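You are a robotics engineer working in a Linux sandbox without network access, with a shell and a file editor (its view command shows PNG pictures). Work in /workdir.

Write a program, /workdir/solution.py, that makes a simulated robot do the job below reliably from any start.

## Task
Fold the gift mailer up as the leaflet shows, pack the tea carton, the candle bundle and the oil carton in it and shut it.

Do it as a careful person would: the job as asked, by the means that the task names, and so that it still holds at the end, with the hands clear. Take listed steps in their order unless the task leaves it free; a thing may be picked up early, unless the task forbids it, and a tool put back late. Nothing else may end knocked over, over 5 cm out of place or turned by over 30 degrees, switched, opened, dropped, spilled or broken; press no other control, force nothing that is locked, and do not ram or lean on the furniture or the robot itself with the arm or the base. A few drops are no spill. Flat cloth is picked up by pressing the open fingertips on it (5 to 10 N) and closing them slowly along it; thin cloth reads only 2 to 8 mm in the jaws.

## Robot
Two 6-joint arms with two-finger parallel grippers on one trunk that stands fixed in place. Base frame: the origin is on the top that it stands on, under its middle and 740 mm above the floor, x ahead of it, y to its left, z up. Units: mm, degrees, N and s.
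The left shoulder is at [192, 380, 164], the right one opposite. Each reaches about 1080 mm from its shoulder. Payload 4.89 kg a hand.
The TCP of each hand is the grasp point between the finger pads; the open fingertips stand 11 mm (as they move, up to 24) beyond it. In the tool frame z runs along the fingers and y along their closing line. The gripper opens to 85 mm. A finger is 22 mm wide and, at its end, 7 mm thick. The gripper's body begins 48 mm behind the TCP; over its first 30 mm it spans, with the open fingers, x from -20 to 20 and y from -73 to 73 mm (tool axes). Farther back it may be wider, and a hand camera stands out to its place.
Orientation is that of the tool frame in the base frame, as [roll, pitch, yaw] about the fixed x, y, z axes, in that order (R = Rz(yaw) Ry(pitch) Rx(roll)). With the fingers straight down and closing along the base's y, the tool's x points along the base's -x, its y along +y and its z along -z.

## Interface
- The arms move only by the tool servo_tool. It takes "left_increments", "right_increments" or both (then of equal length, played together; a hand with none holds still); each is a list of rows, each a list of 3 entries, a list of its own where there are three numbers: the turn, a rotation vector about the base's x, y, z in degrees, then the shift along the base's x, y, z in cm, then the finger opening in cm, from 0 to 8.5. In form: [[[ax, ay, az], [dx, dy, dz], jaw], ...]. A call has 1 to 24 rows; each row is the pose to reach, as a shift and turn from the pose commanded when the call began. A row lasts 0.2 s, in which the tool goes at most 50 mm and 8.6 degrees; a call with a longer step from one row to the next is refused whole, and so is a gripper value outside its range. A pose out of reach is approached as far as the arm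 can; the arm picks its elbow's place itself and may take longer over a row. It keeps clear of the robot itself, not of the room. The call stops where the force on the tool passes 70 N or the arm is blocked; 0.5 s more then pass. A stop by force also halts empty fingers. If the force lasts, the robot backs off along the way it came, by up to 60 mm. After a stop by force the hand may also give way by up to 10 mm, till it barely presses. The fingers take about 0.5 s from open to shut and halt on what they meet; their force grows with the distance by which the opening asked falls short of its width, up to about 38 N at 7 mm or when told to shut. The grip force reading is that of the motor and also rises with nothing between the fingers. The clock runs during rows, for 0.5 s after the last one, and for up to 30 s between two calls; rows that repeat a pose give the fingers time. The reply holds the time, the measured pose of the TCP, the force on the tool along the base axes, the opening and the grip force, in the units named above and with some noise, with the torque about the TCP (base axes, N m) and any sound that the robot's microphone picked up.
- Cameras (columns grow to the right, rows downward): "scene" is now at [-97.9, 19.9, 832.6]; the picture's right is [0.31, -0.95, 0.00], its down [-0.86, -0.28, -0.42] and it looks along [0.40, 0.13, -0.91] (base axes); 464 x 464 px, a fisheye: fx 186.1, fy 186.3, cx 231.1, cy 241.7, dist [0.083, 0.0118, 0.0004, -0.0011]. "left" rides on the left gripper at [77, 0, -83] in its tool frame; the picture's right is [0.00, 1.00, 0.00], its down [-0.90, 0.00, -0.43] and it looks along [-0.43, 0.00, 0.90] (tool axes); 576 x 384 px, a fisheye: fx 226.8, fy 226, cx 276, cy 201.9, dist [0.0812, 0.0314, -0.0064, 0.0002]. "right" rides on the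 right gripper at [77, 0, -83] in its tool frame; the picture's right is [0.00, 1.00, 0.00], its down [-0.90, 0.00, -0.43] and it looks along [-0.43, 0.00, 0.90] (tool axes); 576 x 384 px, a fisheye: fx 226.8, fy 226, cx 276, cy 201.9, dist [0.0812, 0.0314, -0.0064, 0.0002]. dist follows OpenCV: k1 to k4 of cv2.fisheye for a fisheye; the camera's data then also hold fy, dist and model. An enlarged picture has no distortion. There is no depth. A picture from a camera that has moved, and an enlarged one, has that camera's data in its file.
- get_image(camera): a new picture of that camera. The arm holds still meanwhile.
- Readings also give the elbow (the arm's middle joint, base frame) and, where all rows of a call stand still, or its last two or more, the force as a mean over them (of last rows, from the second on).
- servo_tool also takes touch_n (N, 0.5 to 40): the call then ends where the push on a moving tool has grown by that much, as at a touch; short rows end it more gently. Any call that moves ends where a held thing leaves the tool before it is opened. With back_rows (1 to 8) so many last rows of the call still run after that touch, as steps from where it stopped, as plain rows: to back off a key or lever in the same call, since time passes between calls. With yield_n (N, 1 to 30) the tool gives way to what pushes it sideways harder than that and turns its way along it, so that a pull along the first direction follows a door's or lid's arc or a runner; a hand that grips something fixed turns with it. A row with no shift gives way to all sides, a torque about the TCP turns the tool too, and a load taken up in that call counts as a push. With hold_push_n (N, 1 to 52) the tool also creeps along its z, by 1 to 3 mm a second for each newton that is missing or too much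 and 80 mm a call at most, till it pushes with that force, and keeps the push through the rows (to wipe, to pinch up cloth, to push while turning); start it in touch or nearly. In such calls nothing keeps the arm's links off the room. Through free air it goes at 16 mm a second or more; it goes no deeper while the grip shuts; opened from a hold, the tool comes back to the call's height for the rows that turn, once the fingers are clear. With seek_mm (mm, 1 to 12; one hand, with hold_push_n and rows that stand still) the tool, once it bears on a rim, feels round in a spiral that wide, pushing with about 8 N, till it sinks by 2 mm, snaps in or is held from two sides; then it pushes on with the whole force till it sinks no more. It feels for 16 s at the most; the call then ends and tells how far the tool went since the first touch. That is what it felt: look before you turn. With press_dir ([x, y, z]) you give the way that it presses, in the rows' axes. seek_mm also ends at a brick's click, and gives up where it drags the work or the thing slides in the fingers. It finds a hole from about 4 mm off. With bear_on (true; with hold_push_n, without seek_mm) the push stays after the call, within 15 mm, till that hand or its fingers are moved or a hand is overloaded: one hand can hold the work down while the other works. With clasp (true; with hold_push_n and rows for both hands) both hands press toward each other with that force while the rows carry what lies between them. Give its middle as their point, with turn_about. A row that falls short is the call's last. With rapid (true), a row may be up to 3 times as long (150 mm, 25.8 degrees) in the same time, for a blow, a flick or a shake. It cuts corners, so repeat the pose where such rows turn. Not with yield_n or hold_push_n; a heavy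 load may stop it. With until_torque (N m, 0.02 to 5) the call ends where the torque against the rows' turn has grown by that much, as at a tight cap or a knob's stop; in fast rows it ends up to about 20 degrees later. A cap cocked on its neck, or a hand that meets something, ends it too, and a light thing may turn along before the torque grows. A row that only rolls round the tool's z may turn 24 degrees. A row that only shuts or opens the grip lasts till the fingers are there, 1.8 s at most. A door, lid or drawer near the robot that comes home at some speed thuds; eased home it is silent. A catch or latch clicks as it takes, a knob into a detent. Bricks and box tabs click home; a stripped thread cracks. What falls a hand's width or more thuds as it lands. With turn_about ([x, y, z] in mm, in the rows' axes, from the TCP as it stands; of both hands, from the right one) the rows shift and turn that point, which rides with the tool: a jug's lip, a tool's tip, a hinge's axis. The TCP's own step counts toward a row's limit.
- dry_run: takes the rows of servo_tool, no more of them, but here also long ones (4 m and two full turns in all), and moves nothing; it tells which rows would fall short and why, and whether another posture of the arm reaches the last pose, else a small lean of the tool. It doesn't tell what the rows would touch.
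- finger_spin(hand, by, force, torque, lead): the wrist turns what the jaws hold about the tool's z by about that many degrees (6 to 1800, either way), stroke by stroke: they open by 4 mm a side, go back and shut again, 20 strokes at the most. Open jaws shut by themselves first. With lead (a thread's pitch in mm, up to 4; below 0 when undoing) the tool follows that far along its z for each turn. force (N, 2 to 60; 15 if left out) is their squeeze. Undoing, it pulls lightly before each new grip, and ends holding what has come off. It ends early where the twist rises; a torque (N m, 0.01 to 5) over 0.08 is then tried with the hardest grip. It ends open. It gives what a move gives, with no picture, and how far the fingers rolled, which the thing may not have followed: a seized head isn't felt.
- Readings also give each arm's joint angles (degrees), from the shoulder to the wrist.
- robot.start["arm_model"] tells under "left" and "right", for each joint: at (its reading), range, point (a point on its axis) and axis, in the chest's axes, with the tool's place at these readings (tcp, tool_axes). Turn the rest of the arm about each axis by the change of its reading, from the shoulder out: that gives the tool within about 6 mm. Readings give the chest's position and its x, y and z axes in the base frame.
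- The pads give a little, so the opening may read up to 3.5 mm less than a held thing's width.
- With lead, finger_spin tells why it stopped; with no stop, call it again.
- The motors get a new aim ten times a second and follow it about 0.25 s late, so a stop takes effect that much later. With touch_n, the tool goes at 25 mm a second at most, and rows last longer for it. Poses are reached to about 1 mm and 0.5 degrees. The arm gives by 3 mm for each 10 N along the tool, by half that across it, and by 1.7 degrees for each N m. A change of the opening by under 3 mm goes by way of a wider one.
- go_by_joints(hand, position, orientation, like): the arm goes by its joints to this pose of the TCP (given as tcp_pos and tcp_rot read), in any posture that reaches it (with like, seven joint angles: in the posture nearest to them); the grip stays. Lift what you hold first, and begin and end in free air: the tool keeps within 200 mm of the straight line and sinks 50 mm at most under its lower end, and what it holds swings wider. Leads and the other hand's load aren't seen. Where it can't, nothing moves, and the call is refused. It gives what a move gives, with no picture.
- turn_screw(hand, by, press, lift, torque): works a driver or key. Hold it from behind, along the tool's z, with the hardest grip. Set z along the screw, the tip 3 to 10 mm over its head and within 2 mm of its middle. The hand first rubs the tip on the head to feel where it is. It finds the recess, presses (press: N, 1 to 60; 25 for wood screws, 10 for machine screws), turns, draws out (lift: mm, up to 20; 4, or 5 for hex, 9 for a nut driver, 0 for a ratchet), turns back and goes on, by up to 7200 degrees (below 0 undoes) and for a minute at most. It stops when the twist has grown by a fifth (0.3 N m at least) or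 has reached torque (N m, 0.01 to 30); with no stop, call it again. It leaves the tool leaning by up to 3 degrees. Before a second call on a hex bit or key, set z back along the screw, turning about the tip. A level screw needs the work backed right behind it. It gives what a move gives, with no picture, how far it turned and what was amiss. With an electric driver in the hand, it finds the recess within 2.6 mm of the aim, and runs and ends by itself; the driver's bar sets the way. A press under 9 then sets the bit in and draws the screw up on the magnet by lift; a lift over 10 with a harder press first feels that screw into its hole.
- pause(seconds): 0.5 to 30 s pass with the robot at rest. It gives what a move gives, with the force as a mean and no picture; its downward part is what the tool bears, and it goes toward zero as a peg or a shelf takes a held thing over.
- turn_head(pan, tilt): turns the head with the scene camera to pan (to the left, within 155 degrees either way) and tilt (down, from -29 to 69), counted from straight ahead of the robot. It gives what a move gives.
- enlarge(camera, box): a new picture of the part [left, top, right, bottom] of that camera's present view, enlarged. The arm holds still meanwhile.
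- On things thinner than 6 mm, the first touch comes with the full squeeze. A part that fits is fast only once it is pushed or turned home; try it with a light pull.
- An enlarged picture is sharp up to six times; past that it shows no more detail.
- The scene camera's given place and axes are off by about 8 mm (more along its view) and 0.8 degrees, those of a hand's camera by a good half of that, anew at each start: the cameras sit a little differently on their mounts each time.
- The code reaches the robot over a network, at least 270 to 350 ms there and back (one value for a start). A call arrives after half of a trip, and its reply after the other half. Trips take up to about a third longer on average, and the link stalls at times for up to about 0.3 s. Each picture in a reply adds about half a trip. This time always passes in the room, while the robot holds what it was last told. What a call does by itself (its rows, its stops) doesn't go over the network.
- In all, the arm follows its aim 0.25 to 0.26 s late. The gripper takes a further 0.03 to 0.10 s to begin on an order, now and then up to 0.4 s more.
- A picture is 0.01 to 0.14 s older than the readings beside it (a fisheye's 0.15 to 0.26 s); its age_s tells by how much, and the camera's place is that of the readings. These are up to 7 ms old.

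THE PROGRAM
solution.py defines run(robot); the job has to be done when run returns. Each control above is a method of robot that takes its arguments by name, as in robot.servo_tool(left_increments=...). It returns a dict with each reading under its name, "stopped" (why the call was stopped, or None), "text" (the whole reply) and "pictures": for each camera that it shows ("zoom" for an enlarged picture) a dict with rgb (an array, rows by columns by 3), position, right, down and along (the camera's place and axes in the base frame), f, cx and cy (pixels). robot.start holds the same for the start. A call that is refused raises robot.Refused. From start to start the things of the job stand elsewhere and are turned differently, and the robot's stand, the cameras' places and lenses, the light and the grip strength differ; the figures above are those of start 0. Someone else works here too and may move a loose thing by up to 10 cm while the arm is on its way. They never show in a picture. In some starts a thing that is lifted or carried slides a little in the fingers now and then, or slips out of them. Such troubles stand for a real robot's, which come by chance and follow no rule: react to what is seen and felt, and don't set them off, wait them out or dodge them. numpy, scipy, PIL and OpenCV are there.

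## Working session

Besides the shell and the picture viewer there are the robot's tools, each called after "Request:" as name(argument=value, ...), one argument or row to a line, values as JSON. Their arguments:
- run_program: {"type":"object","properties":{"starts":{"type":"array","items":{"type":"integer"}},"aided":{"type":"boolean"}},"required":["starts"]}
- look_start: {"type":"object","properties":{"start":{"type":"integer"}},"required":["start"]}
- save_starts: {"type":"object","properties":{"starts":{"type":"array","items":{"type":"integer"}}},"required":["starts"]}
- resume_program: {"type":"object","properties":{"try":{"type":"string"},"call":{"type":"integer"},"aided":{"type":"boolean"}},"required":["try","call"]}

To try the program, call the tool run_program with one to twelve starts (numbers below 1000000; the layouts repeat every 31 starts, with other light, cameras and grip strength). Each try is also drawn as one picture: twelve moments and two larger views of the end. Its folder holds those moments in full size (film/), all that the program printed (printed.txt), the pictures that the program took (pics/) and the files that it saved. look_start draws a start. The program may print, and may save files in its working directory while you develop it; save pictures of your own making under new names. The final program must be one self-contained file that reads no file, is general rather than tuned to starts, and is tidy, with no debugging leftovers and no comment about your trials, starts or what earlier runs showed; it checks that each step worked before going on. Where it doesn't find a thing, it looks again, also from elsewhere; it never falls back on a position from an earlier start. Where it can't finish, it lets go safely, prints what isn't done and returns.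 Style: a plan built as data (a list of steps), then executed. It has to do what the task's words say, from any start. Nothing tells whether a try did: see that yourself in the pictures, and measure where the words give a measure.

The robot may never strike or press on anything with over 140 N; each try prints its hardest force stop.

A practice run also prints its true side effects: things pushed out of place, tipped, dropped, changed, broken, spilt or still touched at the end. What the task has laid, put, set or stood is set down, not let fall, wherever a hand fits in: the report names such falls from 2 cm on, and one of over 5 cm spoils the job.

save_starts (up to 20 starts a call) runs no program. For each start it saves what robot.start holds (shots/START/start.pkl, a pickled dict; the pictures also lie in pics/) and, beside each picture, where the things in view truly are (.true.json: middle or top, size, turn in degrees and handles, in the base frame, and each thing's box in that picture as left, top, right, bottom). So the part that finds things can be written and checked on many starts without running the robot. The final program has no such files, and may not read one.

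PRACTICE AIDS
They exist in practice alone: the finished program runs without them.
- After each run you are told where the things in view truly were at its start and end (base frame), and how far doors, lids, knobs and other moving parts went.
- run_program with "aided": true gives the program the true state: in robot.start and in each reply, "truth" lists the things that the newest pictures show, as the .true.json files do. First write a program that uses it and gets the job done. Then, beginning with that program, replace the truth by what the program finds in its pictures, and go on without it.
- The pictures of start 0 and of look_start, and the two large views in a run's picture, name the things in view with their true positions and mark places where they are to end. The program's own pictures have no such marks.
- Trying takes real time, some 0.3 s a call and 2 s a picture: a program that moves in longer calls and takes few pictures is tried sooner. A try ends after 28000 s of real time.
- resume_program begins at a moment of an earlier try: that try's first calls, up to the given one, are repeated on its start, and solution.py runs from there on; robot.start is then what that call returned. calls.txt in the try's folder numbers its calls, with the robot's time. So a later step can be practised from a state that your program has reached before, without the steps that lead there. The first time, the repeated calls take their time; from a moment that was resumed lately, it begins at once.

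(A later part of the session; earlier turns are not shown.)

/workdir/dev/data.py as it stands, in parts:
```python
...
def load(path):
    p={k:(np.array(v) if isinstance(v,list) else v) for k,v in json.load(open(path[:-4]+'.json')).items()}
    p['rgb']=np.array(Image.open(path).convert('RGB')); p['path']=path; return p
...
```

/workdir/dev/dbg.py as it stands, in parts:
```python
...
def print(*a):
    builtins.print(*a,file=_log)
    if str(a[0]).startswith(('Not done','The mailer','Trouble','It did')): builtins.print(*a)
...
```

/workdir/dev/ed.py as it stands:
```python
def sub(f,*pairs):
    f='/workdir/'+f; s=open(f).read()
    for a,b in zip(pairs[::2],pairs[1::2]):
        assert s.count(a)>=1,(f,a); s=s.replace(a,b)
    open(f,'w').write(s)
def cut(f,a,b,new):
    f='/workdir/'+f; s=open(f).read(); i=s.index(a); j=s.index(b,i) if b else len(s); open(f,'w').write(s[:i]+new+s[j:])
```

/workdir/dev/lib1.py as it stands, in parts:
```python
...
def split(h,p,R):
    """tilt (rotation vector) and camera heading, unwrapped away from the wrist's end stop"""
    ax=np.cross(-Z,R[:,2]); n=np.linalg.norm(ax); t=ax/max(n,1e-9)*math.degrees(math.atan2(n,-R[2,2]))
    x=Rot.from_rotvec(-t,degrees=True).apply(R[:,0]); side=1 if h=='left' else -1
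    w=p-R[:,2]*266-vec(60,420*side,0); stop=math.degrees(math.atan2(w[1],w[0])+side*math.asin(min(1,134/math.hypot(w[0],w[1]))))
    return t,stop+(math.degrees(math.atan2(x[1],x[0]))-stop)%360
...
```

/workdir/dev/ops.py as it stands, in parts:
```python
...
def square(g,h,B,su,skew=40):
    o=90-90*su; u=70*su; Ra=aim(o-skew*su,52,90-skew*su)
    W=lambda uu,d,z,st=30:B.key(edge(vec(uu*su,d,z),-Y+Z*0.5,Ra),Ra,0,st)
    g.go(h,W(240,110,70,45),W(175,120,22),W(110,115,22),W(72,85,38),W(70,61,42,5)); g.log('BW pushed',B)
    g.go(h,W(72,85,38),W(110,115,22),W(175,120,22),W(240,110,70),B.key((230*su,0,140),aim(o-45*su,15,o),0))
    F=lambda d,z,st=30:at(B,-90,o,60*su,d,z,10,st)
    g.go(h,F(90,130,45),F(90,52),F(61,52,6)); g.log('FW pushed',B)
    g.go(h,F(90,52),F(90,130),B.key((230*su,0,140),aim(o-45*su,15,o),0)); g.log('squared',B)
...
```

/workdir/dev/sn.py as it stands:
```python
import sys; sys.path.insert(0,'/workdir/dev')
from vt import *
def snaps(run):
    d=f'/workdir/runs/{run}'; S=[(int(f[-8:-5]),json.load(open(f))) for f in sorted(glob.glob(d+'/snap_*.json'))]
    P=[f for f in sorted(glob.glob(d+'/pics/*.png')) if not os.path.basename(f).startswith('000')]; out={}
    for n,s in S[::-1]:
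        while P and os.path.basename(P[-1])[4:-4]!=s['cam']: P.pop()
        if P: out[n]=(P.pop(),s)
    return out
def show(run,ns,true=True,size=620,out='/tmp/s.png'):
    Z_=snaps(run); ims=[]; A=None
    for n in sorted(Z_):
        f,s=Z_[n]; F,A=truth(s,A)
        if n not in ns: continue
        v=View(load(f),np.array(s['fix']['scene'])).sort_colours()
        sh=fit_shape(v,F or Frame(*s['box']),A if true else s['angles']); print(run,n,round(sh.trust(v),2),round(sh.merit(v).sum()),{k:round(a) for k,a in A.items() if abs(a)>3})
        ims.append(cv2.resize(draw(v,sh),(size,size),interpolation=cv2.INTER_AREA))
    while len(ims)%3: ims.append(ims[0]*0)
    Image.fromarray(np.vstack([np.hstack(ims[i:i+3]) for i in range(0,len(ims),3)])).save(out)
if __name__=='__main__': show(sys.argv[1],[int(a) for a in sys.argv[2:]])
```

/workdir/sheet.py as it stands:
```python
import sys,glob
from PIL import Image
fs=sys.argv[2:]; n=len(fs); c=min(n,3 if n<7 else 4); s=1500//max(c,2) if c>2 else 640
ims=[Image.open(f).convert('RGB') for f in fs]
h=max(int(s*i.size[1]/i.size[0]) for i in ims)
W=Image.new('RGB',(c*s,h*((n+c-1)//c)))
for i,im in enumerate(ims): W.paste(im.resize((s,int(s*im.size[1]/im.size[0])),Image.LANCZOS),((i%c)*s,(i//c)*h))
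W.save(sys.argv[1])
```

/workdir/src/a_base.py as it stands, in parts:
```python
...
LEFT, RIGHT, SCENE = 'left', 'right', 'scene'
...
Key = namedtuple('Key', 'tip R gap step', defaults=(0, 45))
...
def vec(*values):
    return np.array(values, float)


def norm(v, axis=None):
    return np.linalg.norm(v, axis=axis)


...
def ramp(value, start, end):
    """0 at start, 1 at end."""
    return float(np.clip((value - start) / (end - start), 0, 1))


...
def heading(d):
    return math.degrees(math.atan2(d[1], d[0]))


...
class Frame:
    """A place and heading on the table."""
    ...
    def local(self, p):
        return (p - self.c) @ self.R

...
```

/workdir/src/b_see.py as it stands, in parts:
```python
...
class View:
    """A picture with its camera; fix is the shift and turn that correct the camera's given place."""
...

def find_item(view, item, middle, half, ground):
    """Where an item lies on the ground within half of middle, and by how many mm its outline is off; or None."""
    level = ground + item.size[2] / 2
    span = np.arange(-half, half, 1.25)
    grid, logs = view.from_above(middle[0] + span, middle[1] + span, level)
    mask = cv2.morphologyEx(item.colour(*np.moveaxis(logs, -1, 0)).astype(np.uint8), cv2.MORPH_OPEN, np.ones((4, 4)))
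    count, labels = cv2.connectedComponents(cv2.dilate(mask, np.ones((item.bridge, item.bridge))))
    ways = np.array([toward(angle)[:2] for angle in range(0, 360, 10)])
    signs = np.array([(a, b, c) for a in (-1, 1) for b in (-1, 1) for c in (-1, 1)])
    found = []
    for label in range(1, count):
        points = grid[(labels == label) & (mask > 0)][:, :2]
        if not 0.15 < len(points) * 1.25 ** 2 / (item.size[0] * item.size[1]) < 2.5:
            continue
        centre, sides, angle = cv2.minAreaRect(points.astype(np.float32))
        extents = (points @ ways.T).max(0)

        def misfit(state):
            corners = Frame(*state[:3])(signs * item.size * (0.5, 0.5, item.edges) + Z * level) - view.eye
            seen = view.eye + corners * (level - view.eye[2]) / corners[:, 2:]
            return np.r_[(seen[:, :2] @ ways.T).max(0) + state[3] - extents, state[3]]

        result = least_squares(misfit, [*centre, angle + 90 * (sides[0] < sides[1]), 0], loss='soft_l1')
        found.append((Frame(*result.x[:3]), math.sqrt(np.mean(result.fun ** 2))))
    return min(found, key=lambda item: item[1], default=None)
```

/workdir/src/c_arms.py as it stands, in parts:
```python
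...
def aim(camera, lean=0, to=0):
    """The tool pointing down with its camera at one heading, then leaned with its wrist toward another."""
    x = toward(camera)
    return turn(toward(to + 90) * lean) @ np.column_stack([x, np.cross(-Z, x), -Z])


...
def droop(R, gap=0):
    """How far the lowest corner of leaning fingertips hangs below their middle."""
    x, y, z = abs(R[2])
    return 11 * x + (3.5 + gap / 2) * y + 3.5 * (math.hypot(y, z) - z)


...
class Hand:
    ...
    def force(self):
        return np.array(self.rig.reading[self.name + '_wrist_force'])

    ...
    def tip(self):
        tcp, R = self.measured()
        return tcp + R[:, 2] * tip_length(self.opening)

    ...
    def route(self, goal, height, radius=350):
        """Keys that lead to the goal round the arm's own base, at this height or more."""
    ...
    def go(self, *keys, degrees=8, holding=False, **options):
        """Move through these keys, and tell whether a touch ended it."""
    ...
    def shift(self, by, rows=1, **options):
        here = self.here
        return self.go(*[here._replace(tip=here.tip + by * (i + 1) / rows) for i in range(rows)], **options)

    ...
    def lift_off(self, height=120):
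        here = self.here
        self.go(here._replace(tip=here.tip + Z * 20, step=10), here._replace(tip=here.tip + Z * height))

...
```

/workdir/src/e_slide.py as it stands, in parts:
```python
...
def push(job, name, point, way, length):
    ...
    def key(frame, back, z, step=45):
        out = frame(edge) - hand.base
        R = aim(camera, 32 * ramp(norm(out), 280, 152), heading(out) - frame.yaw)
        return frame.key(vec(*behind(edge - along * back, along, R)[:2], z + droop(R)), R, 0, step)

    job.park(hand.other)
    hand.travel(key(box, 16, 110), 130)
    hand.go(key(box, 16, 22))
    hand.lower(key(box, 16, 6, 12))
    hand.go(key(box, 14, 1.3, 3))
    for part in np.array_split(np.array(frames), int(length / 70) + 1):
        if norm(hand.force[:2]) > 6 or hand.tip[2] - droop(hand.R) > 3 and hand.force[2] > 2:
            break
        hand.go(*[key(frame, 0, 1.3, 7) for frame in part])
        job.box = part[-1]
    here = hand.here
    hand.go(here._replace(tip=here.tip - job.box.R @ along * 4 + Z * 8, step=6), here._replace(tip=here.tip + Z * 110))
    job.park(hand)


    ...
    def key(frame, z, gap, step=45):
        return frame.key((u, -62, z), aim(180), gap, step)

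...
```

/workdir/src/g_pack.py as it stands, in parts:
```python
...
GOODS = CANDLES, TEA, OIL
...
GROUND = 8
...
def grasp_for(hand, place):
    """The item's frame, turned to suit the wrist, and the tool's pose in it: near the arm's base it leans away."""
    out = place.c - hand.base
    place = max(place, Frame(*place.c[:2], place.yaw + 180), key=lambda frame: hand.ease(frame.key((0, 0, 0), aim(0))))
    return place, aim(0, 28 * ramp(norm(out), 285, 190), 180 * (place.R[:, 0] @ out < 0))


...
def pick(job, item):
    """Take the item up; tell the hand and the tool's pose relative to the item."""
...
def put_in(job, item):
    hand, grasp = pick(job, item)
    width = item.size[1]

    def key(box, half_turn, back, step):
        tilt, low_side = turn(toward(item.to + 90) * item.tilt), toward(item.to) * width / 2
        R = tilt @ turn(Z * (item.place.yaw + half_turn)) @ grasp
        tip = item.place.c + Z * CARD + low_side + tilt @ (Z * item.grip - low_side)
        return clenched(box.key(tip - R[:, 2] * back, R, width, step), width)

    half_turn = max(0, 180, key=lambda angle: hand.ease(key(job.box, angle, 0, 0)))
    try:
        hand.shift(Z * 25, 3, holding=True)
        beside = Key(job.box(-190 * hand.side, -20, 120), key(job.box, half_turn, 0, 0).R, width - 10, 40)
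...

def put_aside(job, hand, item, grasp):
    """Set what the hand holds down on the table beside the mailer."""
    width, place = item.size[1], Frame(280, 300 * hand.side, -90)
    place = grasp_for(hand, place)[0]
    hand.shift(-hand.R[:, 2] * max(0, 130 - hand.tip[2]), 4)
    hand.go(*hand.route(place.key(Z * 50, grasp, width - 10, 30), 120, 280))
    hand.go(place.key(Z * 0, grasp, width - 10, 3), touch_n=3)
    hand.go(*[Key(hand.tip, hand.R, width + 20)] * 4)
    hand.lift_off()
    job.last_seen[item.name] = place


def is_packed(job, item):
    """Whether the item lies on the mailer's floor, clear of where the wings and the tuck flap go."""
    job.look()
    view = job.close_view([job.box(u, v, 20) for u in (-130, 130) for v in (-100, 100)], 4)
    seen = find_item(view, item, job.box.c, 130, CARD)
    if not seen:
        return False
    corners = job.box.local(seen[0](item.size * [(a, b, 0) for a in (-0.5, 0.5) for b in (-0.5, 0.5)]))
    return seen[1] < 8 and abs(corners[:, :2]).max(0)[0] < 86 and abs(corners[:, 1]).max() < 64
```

View /tmp/s.png

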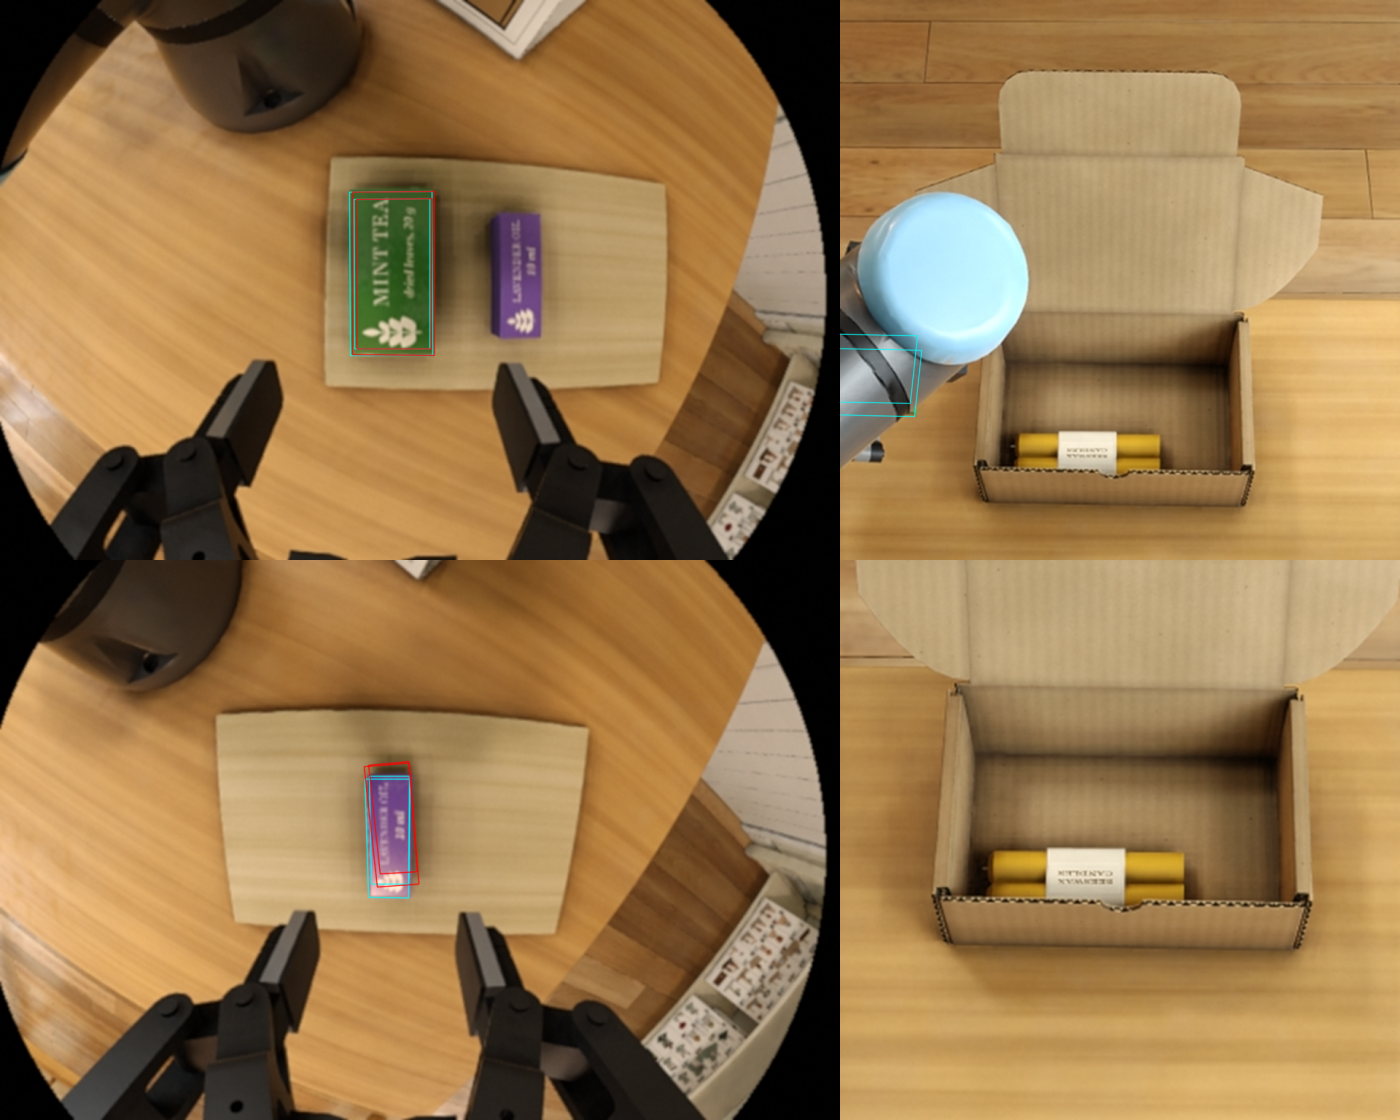

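```bash
cd /workdir; cat > dev/fi.py <<'E'
import sys; sys.path.insert(0,'/workdir/dev')
from sn import *
E={}
for run in [d.split('/')[-1] for p in sys.argv[1:] for d in sorted(glob.glob(f'/workdir/runs/{p}_*'))]:
    for n,(f,s) in sorted(snaps(run).items()):
        if s['cam'] not in(LEFT,RIGHT) or 'camera' in s['tag']: continue
        v=View(load(f),np.array(s['fix'][s['cam']]))
        for it in GOODS:
            t=[t for t in s['truth'] if t['name']==it.name]
            if not t or norm(np.array(t[0]['centre'])-v.eye)>420 or t[0]['centre'][2]<16.5: continue
            t=t[0]; F=Frame(*t['centre'][:2],t['yaw']); r=find_item(v,it,F.c,220,GROUND)
            if not r: print(run,n,it.name,'none'); continue
            e=np.r_[F.local(r[0].c)[:2],(r[0].yaw-F.yaw+90)%180-90,r[1]]; own=it.name in s['tag']
            E.setdefault((it.name,own),[]).append(e)
            if own and (abs(e[:3]).max()>3.5 or e[3]>2.5): print(run,n,it.name,e.round(1))
for k,e in sorted(E.items()): print(k,len(e),np.sqrt(np.mean(np.square(e),0)).round(1),abs(np.array(e)).max(0).round(1))
E
python3 dev/fi.py 068 073 | tail -6; cat > /tmp/e.py <<'E'
import sys; sys.path.insert(0,'/workdir/dev')
from ed import *
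sub('src/b_see.py','''        points = grid[(labels == label) & (mask > 0)][:, :2]
        if not 0.15 < len(points) * 1.25 ** 2 / (item.size[0] * item.size[1]) < 2.5:
            continue
''','''        patch = mask * (labels == label)
        if not 0.15 < patch.sum() * 1.25 ** 2 / (item.size[0] * item.size[1]) < 2.5:
            continue
        points = grid[with_glare(patch, logs)][:, :2]
''','''def find_item(''','''def with_glare(patch, logs):
    """A patch of colour together with the pale print and glare that adjoin it."""
    near, tint = cv2.dilate(patch, np.ones((25, 25))) > 0, logs[..., 2] - logs[..., 0]
    ring = near & (patch == 0)
    pale = near & (tint > np.median(tint[ring]) + 0.3) & (logs[..., 0] > np.median(logs[ring, 0]) - 0.15)
    labels = cv2.connectedComponents(cv2.morphologyEx(patch | pale, cv2.MORPH_OPEN, np.ones((3, 3))))[1]
    return np.isin(labels, labels[(patch > 0) & (labels > 0)])


def find_item(''')
sub('src/g_pack.py',"aim(0, 28 * ramp(norm(out), 285, 190), 180","aim(0, 28 * ramp(norm(out), 285, 190) * (norm(out) < 268), 180",
"""    hand, grasp = pick(job, item)
""","""    hand, grasp = pick(job, item)
    if grasp[2, 2] > -0.999:
        put_aside(job, hand, item, grasp)
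        hand, grasp = pick(job, item)
""")
cut('src/g_pack.py','def put_aside','def is_packed','''def put_aside(job, hand, item, grasp):
    """Set what the hand holds down beside the mailer, where it can be taken with the hand upright."""
    width, spot = item.size[1], vec(300, 255 * hand.side, 0)
    place = Frame(*spot[:2], heading(spot - hand.base) + 180 * (grasp[0, 2] > -0.01))
    low = norm((hand.tip - job.box.c)[:2]) > 240
    hand.shift(Z * 25 if low else -hand.R[:, 2] * max(0, 130 - hand.tip[2]), 3, holding=True)
    hand.go(*hand.route(place.key(Z * 40, grasp, width - 10, 30), 55 if low else 120, 300), holding=True)
    hand.go(place.key(Z * 0, grasp, width - 10, 3), touch_n=3, holding=True)
    job.last_seen[item.name] = place
    hand.go(*[Key(hand.tip, hand.R, width + 20)] * 4)
    hand.lift_off()


''')
cut('src/e_slide.py','    hand.go(key(box, 14, 1.3, 3))','    here = hand.here','''    for back in (14, 8, 3):
        hand.go(key(box, back, 1, 3))
    for part in np.array_split(np.array(frames), int(length / 45) + 1):
        if norm(hand.force[:2]) > 6 or hand.tip[2] - droop(hand.R) > 2.6 and hand.force[2] > 2:
            break
        try:
            hand.go(*[key(frame, 0, 1, 7) for frame in part])
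        except Trouble:
            break
        job.box = part[-1]
''')
E
python3 /tmp/e.py; python3 dev/fi.py 068 073
```

```text
('candle bundle', False) 6 [2.  2.2 0.6 1.2] [2.9 3.5 1.2 1.4]
('candle bundle', True) 5 [1.6 1.3 0.6 1.1] [2.1 2.2 1.1 1.2]
('oil carton', False) 16 [2.3 1.6 3.3 2. ] [4.9 3.4 8.8 4.2]
('oil carton', True) 8 [6.3 2.6 1.9 2.5] [9.1 3.9 4.9 3.6]
('tea carton', False) 11 [0.9 1.9 1.3 1.2] [2.  4.7 3.6 2.9]
('tea carton', True) 5 [1.  0.9 0.4 0.5] [2.  1.4 0.5 0.8]
('candle bundle', False) 6 [2.  2.2 0.6 1.2] [2.9 3.5 1.2 1.4]
('candle bundle', True) 5 [1.6 1.3 0.6 1.1] [2.1 2.2 1.1 1.2]
('oil carton', False) 16 [2.2 1.8 2.3 1.6] [4.7 3.6 6.8 3.9]
('oil carton', True) 8 [1.2 1.9 0.6 1.3] [2.  2.8 1.1 1.9]
('tea carton', False) 11 [0.9 1.9 1.3 1.2] [2.  4.7 3.6 2.9]
('tea carton', True) 5 [1.  0.9 0.4 0.5] [2.  1.4 0.5 0.8]
```

```bash
cd /workdir; python3 -c "
import json
for n in (6,22,24):
  for c in ('scene','left','right'):
    for t in json.load(open(f'shots/{n}/pics/000_{c}.true.json'))['things']:
      if 'gift mailer ' not in t['name']: print(n,c[0],t['name'],t.get('centre'),t.get('yaw'),t.get('size') if 'leaf' in t['name'] else '')
" | sort -u -k1,1 -k3,4; for s in 6 24 27; do echo == $s; Q=40 python3 mock.py $s 2>&1 | grep -E "leaflet|own|elbow|mast|push" | cut -c1-130; done; python3 sheet.py /tmp/s.png runs/060_start22/pics/$(ls runs/060_start22/pics | grep scene.png | tail -1) shots/22/pics/000_right.png shots/24/pics/000_right.png
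```

```text
22 s candle bundle [258.0, -443.0, 18.0] -92.0 
22 s gift mailer [36.0, -175.0, 2.0] -80.0 
22 s mailer leaflet [500.0, -85.0, 133.0] -88.0 [420.0, 193.0, 265.0]
22 s oil carton [338.0, -442.0, 20.0] -87.0 
22 s tea carton [418.0, -441.0, 18.0] -87.0 
24 s candle bundle [391.0, -565.0, 18.0] 81.0 
24 s gift mailer [54.0, -183.0, 2.0] -101.0 
24 s mailer leaflet [549.0, -205.0, 133.0] -82.0 [420.0, 193.0, 265.0]
24 s oil carton [311.0, -556.0, 20.0] 86.0 
24 s tea carton [232.0, -547.0, 18.0] 86.0 
6 s candle bundle [292.0, -470.0, 18.0] -171.0 
6 s gift mailer [107.0, -189.0, 2.0] -85.0 
6 s mailer leaflet [562.0, -203.0, 133.0] -87.0 [420.0, 193.0, 265.0]
6 s oil carton [309.0, -548.0, 20.0] -166.0 
6 s order board [308.0, -543.0, 4.0] -168.0 
6 s tea carton [326.0, -626.0, 18.0] -166.0 
== 6
push right (152+92j) 180 224.0
push right (205-56j) 90 256.0
push left (70-128j) 90 256.0
   !! 125 fold_ear: right.cam-leaflet -21, right.palm-leaflet -10, right.w3-leaflet 14
   !! 126 fold_ear: right.cam-leaflet 7, right.palm-leaflet 15
== 24
push right (146+200j) 180 320.0
push right (70-128j) 90 288.0
push left (70-128j) 90 192.0
   !! 129 fold_ear: right.palm-leaflet -21, right.cam-leaflet -21, right.w3-leaflet -1
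   !! 130 fold_ear: right.cam-leaflet -8, right.palm-leaflet 1
   !! 241 put_in/pick: right.cam-own sh 33, right.cam-own up 40
   !! 242 put_in/pick: right.cam-own sh 33, right.cam-own up 40
   !! 243 put_in/pick: right.cam-own sh 38
   !! 244 put_in/put_aside/shift: right.cam-own sh 33
   !! 245 put_in/put_aside: right.cam-own sh 34
   !! 251 put_in/pick: right.cam-own sh 33, right.cam-own up 40
   !! 252 put_in/pick: right.cam-own sh 33, right.cam-own up 40
   !! 253 put_in/pick: right.cam-own sh 38
   !! 254 put_in/shift: right.cam-own sh 33
   !! 255 put_in: right.cam-own sh 35
   !! 308 shut_lid: right.palm-leaflet 17
== 27
push left (152-92j) 180 320.0
push left (205+56j) 270 96.0
   !! 34 bring_within_reach/push: left elbow 2
   !! 159 raise_side: left elbow 2
   !! 195 raise_side: right elbow 2
   !! 264 put_in: left.cam-own sh 39
```

View /tmp/s.png

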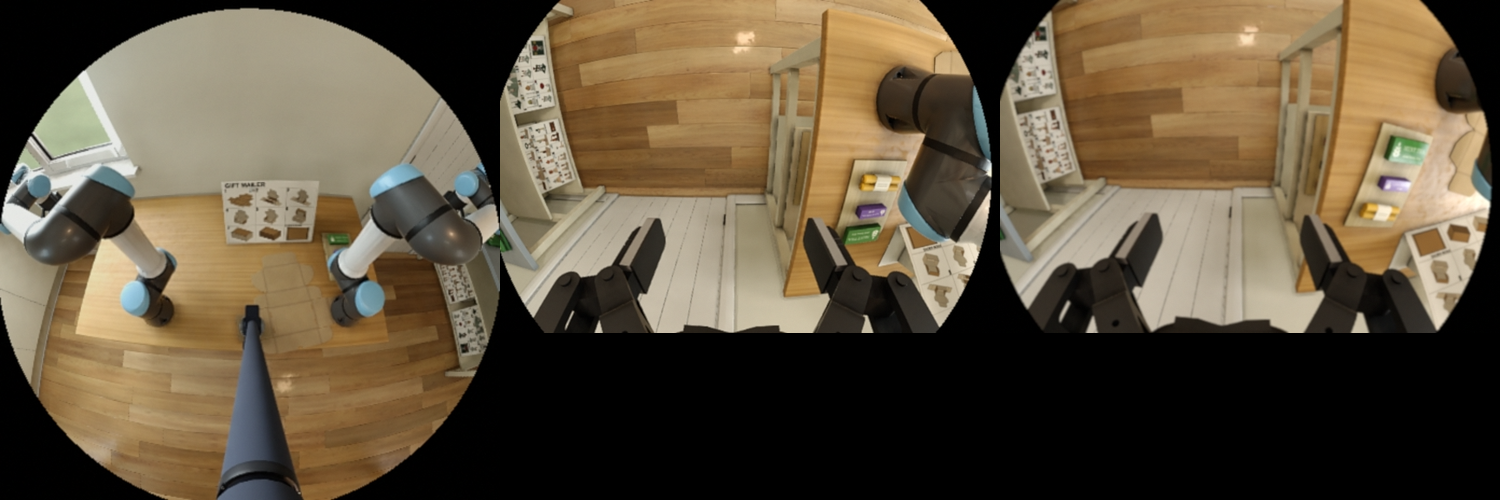

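```bash
cd /workdir; wc -l src/*; cat src/a_base.py src/c_arms.py
```

```text
  164 src/a_base.py
  291 src/b_see.py
  218 src/c_arms.py
  136 src/d_job.py
  206 src/e_slide.py
  259 src/f_fold.py
  146 src/g_pack.py
  102 src/h_lid.py
   98 src/i_plan.py
 1620 total
"""Fold the gift mailer as its leaflet shows, pack the three goods and shut the lid.

Units are mm, degrees, N and s. A heading is an angle about the vertical. The mailer's own axes start
in the middle of its floor: u runs along the front wall, v toward the lid, z up.
"""
import math
import re
from collections import namedtuple
from functools import partial

import cv2
import numpy as np
from scipy.optimize import least_squares
from scipy.spatial.transform import Rotation

LEFT, RIGHT, SCENE = 'left', 'right', 'scene'
X, Y, Z = np.eye(3)

# A pose of the point between the fingertips, the gap between them, and the mm per row on the way there.
Key = namedtuple('Key', 'tip R gap step', defaults=(0, 45))


class Trouble(Exception):
    """A step went wrong in a way that a fresh try may mend."""


# ---------------------------------------------------------------- geometry

def vec(*values):
    return np.array(values, float)


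def norm(v, axis=None):
    return np.linalg.norm(v, axis=axis)


def cos(angle):
    return math.cos(math.radians(angle))


def sin(angle):
    return math.sin(math.radians(angle))


def wrap(angle):
    return (angle + 180) % 360 - 180


def ramp(value, start, end):
    """0 at start, 1 at end."""
    return float(np.clip((value - start) / (end - start), 0, 1))


def toward(angle):
    """The level unit vector with this heading."""
    return vec(cos(angle), sin(angle), 0)


def heading(d):
    return math.degrees(math.atan2(d[1], d[0]))


def turn(vector):
    """The rotation matrix of a rotation vector."""
    return Rotation.from_rotvec(vector, degrees=True).as_matrix()


class Frame:
    """A place and heading on the table."""

    def __init__(self, x, y, yaw):
        self.c, self.yaw, self.R = vec(x, y, 0), yaw, turn(Z * yaw)
        self.row = vec(x, y, yaw)

    def __call__(self, *p):
        return self.c + np.asarray(p if len(p) == 3 else p[0], float) @ self.R.T

    def local(self, p):
        return (p - self.c) @ self.R

    def key(self, p, R, gap=0, step=45):
        """A key pose of the fingertips, given in this frame."""
        return Key(self(p), self.R @ R, gap, step)

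    def between(self, other, share):
        return Frame(*(self.row + share * vec(*(other.c - self.c)[:2], wrap(other.yaw - self.yaw))))

    def near(self, other, mm, degrees):
        return norm(other.c - self.c) <= mm and abs(wrap(other.yaw - self.yaw)) <= degrees


# ---------------------------------------------------------------- the mailer's shape

Panel = namedtuple('Panel', 'parent heading hinge outline')
CARD = 3.0
SIDES = {'left': -1, 'right': 1}


def mirrored(half):
    return half + [(-u, v) for u, v in half[::-1]]


def blank_panels():
    """Each panel of the flat blank: its hinge lies that far out along that heading."""
    panels = {
        'floor': Panel(None, 0, 0, mirrored([(98, -61.5), (98, 61.5)])),
        'front': Panel('floor', -90, 61.5, mirrored([(95, -128), (95, -61.5)])),
        'back': Panel('floor', 90, 61.5, mirrored([(95, 61.5), (95, 129.5)])),
        'lid': Panel('back', 90, 129.5, mirrored([(87.5, 129.5), (87.5, 249)])),
        'tuck': Panel('lid', 90, 249, mirrored([(82.5, 249), (82.5, 293), (77, 306), (64, 311)])),
    }
    ear = [(94, 64.5), (152, 64.5), (152, 112), (128, 125), (94, 127)]
    wing = [(87, 132), (97, 133), (116, 145), (137, 170), (146, 186), (146, 222), (87, 242)]

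    def strip(a, b, half):
        return [(a, -half), (b, -half), (b, half), (a, half)]

    for side, s in SIDES.items():
        for name, parent, hinge, outline in (
                ('front ear', 'front', 94, [(u, -v) for u, v in ear[::-1]]),
                ('back ear', 'back', 94, ear),
                ('wing', 'lid', 87, wing),
                ('outer', 'floor', 98.5, strip(98.5, 166.5, 63)),
                ('top', side + ' outer', 166.5, strip(166.5, 173.5, 60)),
                ('inner', side + ' top', 173.5, strip(173.5, 238.3, 56))):
            panels[f'{side} {name}'] = Panel(parent, 90 - 90 * s, hinge, [(u * s, v) for u, v in outline[::s]])
    return panels


PANELS = blank_panels()
NAMES = list(PANELS)
SLOTS = [vec(91.8 * s, v * t, 0) for s in (-1, 1) for t in (-1, 1) for v in (26, 33, 40)]


def panel_places(frame, angles):
    """For each panel the rotation and shift that take it from the flat blank to where it is."""
    places = {'floor': (frame.R, frame.c + Z * CARD / 2)}
    for name in NAMES[1:]:
        panel = PANELS[name]
        R, t = places[panel.parent]
        fold, hinge = turn(toward(panel.heading - 90) * angles[name]), toward(panel.heading) * panel.hinge
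        places[name] = (R @ fold, t + R @ (hinge - fold @ hinge))
    return places


def carried_by(name):
    """This panel and all that hang on it."""
    return [name] + [n for child in NAMES if PANELS[child].parent == name for n in carried_by(child)]


def edge_marks():
    """Points along every edge, crease and slot of the blank: panel number, place, direction."""
    marks = [(0, p, Y) for p in SLOTS]
    for number, panel in enumerate(PANELS.values()):
        corners = np.array([(u, v, 0.) for u, v in panel.outline])
        for a, b in zip(corners, np.roll(corners, -1, 0)):
            count = round(norm(b - a) / 14)
            marks += [(number, a + (b - a) * (i + 0.5) / count, (b - a) / norm(b - a)) for i in range(count)]
    return [np.array(column) for column in zip(*marks)]


MARK_PANEL, MARK_PLACE, MARK_WAY = edge_marks()
MARK_HANGS = np.array([np.isin(MARK_PANEL, [NAMES.index(n) for n in carried_by(name)]) for name in NAMES])


# ---------------------------------------------------------------- the arms

WRIST = 266


def aim(camera, lean=0, to=0):
    """The tool pointing down with its camera at one heading, then leaned with its wrist toward another."""
    x = toward(camera)
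    return turn(toward(to + 90) * lean) @ np.column_stack([x, np.cross(-Z, x), -Z])


def tip_length(gap):
    """How far the fingertips stand beyond the TCP."""
    return float(np.interp(gap, [0, 10, 20, 30, 45, 60, 72, 85], [23.9, 24.1, 24, 23.4, 21.7, 19, 15.7, 11]))


def behind(point, way, R):
    """The middle of the shut fingertips when their corner that leads along way is at point."""
    return point - sum(np.sign(axis @ way) * half * axis
                       for axis, half in ((R[:, 0], 11), (R[:, 1], 7)) if abs(axis @ way) > 0.02)


def droop(R, gap=0):
    """How far the lowest corner of leaning fingertips hangs below their middle."""
    x, y, z = abs(R[2])
    return 11 * x + (3.5 + gap / 2) * y + 3.5 * (math.hypot(y, z) - z)


class Rig:
    """The robot and its newest readings."""

    def __init__(self, robot):
        self.robot, self.reading, self.clicks = robot, robot.start, 0
        self.hands = {LEFT: Hand(self, LEFT, 1), RIGHT: Hand(self, RIGHT, -1)}

    def call(self, control, **arguments):
        try:
            reply = getattr(self.robot, control)(**arguments)
        except self.robot.Refused as refusal:
            raise Trouble(f'{control} was refused: {refusal}') from refusal
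        if 'left_tcp_pos' in reply:
            self.reading = reply
        self.clicks += str(reply.get('heard')).count('click')
        return reply

    def pause(self, seconds):
        self.call('pause', seconds=seconds)

    def play(self, paths, **options):
        """Send hands along their rows. After a stop, tell why and how many rows were done."""
        count = max(map(len, paths.values()))
        for first in range(0, count, 24):
            numbers = range(first, min(count, first + 24))
            rows = {hand: [path[min(i, len(path) - 1)] for i in numbers] for hand, path in paths.items()}
            why = self.call('servo_tool', **options, **{
                hand.name + '_increments': [hand.increment(*row) for row in rows[hand]] for hand in rows})['stopped']
            for hand in rows:
                hand.tcp, hand.R, hand.gap = rows[hand][-1]
                if why or any(name.startswith(hand.name + ' hand out of reach') for name in self.reading):
                    hand.believe()
                elif 'hold_push_n' in options:
                    hand.tcp = hand.measured()[0]
                elif numbers.stop == count and norm(hand.force) < 1.2:
                    hand.believe(0.5)
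            if why and ('passed its limit' in why or 'blocked' in why):
                raise Trouble(why.split(';')[0])
            if why:
                row = re.search(r'row (\d+)', why)
                return why, first + (int(row.group(1)) - 1 if row else len(numbers) - 1)
        return None, count

    def travel(self, goals, height):
        """Move hands together through free air."""
        paths = {hand: hand.rows(hand.route(goal, height)) for hand, goal in goals.items()}
        if paths:
            self.play(paths)


class Hand:
    """One arm, steered by key poses of its fingertips; tcp, R and gap are what it was last told."""

    def __init__(self, rig, name, side):
        self.rig, self.name, self.side = rig, name, side
        self.base = vec(60, 420 * side, 0)
        self.park = Key(vec(350, 790 * side, 300), aim(180))
        self.tcp, self.R = self.measured()
        self.gap = self.opening

    @property
    def other(self):
        return self.rig.hands[RIGHT if self.name == LEFT else LEFT]

    @property
    def force(self):
        return np.array(self.rig.reading[self.name + '_wrist_force'])

    @property
    def opening(self):
        return float(np.clip(self.rig.reading[self.name + '_finger_gap'], 0, 85))

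    @property
    def tip(self):
        tcp, R = self.measured()
        return tcp + R[:, 2] * tip_length(self.opening)

    @property
    def here(self):
        return Key(self.tcp + self.R[:, 2] * tip_length(self.gap), self.R, self.gap)

    def measured(self):
        tcp, angles = (self.rig.reading[self.name + part] for part in ('_tcp_pos', '_tcp_rot'))
        return np.array(tcp, float), Rotation.from_euler('xyz', angles, degrees=True).as_matrix()

    def believe(self, share=1):
        """Take the measured pose for the commanded one, wholly or in part."""
        tcp, R = self.measured()
        share = 1 if norm(tcp - self.tcp) > 5 else share
        self.tcp = self.tcp + (tcp - self.tcp) * share
        self.R = turn(Rotation.from_matrix(R @ self.R.T).as_rotvec(degrees=True) * share) @ self.R

    def increment(self, tcp, R, gap):
        rotation = Rotation.from_matrix(R @ self.R.T).as_rotvec(degrees=True)
        return [rotation.round(3).tolist(), ((tcp - self.tcp) / 10).round(3).tolist(), round(float(gap) / 10, 3)]

    def posture(self, key):
        """The tilt of the tool and the heading of its camera, counted so as not to cross the wrist's end stop."""
        axis = np.cross(-Z, key.R[:, 2])
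        tilt = axis / max(norm(axis), 1e-9) * math.degrees(math.atan2(norm(axis), -key.R[2, 2]))
        stop = self.end_stop(key.tip - key.R[:, 2] * WRIST)
        return np.r_[tilt, stop + (heading(turn(-tilt) @ key.R[:, 0]) - stop) % 360]

    def end_stop(self, wrist):
        out = (wrist - self.base)[:2]
        return heading(out) + self.side * math.degrees(math.asin(min(1, 134 / norm(out))))

    def ease(self, key):
        """How many degrees the wrist is from its end stop in this pose."""
        return 180 - abs(self.posture(key)[3] - self.end_stop(key.tip - key.R[:, 2] * WRIST) - 180)

    def rows(self, keys, degrees=8):
        """The rows (TCP, orientation, gap) that lead through these keys."""
        rows, last = [], self.here
        for key in keys:
            start = self.posture(last)
            change = self.posture(key) - start
            shift = key.tip - last.tip
            count = math.ceil(max(
                0.5, norm(shift - (key.R - last.R)[:, 2] * 24) / 46, norm(shift) / key.step - 1e-6,
                norm(change) / degrees + abs(change[3]) * norm(change[:3]) / 2000, abs(key.gap - last.gap) / 30))
            for share in np.arange(1, count + 1) / count:
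                posture, gap = start + change * share, last.gap + (key.gap - last.gap) * share
                R = turn(posture[:3]) @ aim(posture[3])
                rows.append((last.tip + shift * share - R[:, 2] * tip_length(gap), R, gap))
            last = key
        return rows

    def route(self, goal, height, radius=350):
        """Keys that lead to the goal round the arm's own base, at this height or more."""
        start = self.here
        keys = [start._replace(tip=vec(*start.tip[:2], min(110, height)))] if start.tip[2] < min(110, height) else []
        first, last = (key.tip - key.R[:, 2] * WRIST - self.base for key in (start, goal))
        for share in np.linspace(0, 1, int(norm((goal.tip - start.tip)[:2]) / 100) + 2):
            posture = self.posture(start) * (1 - share) + self.posture(goal) * share
            R = turn(posture[:3]) @ aim(posture[3])
            out = toward(heading(first) * (1 - share) + heading(last) * share)
            tip = self.base + out * max(radius, norm((first + (last - first) * share)[:2])) + R[:, 2] * WRIST
            tip[2] = max(height, start.tip[2] + (goal.tip[2] - start.tip[2]) * share)
            keys.append(Key(tip, R, goal.gap if share else start.gap, goal.step))
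        return keys + [goal]

    def go(self, *keys, degrees=8, holding=False, **options):
        """Move through these keys, and tell whether a touch ended it."""
        rows = self.rows(keys, degrees)
        for _ in range(6):
            why, done = self.rig.play({self: rows}, **options)
            if not why or 'left the tool' not in why:
                return bool(why)
            if holding:
                break
            tcp, R, gap = rows[done]
            self.gap = self.opening
            rows = self.rows([Key(tcp + R[:, 2] * tip_length(gap), R, gap)]) + rows[done + 1:]
        raise Trouble(f'the {self.name} hand lost its hold')

    def travel(self, goal, height=200):
        self.go(*self.route(goal, height))
        if norm(self.tip - goal.tip) > 12:
            raise Trouble(f'the {self.name} hand does not get there')

    def lower(self, *keys):
        """Come down through what should be free air."""
        if self.go(*keys, touch_n=6) or norm(self.tip - keys[-1].tip) > 6:
            raise Trouble(f'something is in the way of the {self.name} hand')
        self.believe()

    def shift(self, by, rows=1, **options):
        here = self.here
        return self.go(*[here._replace(tip=here.tip + by * (i + 1) / rows) for i in range(rows)], **options)

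    def press(self, force, rows, by=0 * Z, **options):
        """Press straight down."""
        self.shift(by, rows, hold_push_n=force, press_dir=[0, 0, -1], **options)

    def lift_off(self, height=120):
        here = self.here
        self.go(here._replace(tip=here.tip + Z * 20, step=10), here._replace(tip=here.tip + Z * height))

    def back_out(self):
        """Let go and draw the fingers out along their own line."""
        here = self.here
        if self.opening > 1.5 and self.opening > self.gap:
            here = Key(self.tip, here.R, min(85, self.opening + 10))
            self.go(here, here, here)
        if here.tip[2] < 150:
            clear = here.tip + Z * 4 - here.R[:, 2] * 40
            self.go(here._replace(tip=here.tip + Z * 4), here._replace(tip=clear, step=10),
                    here._replace(tip=vec(*clear[:2], 190), step=25))
```

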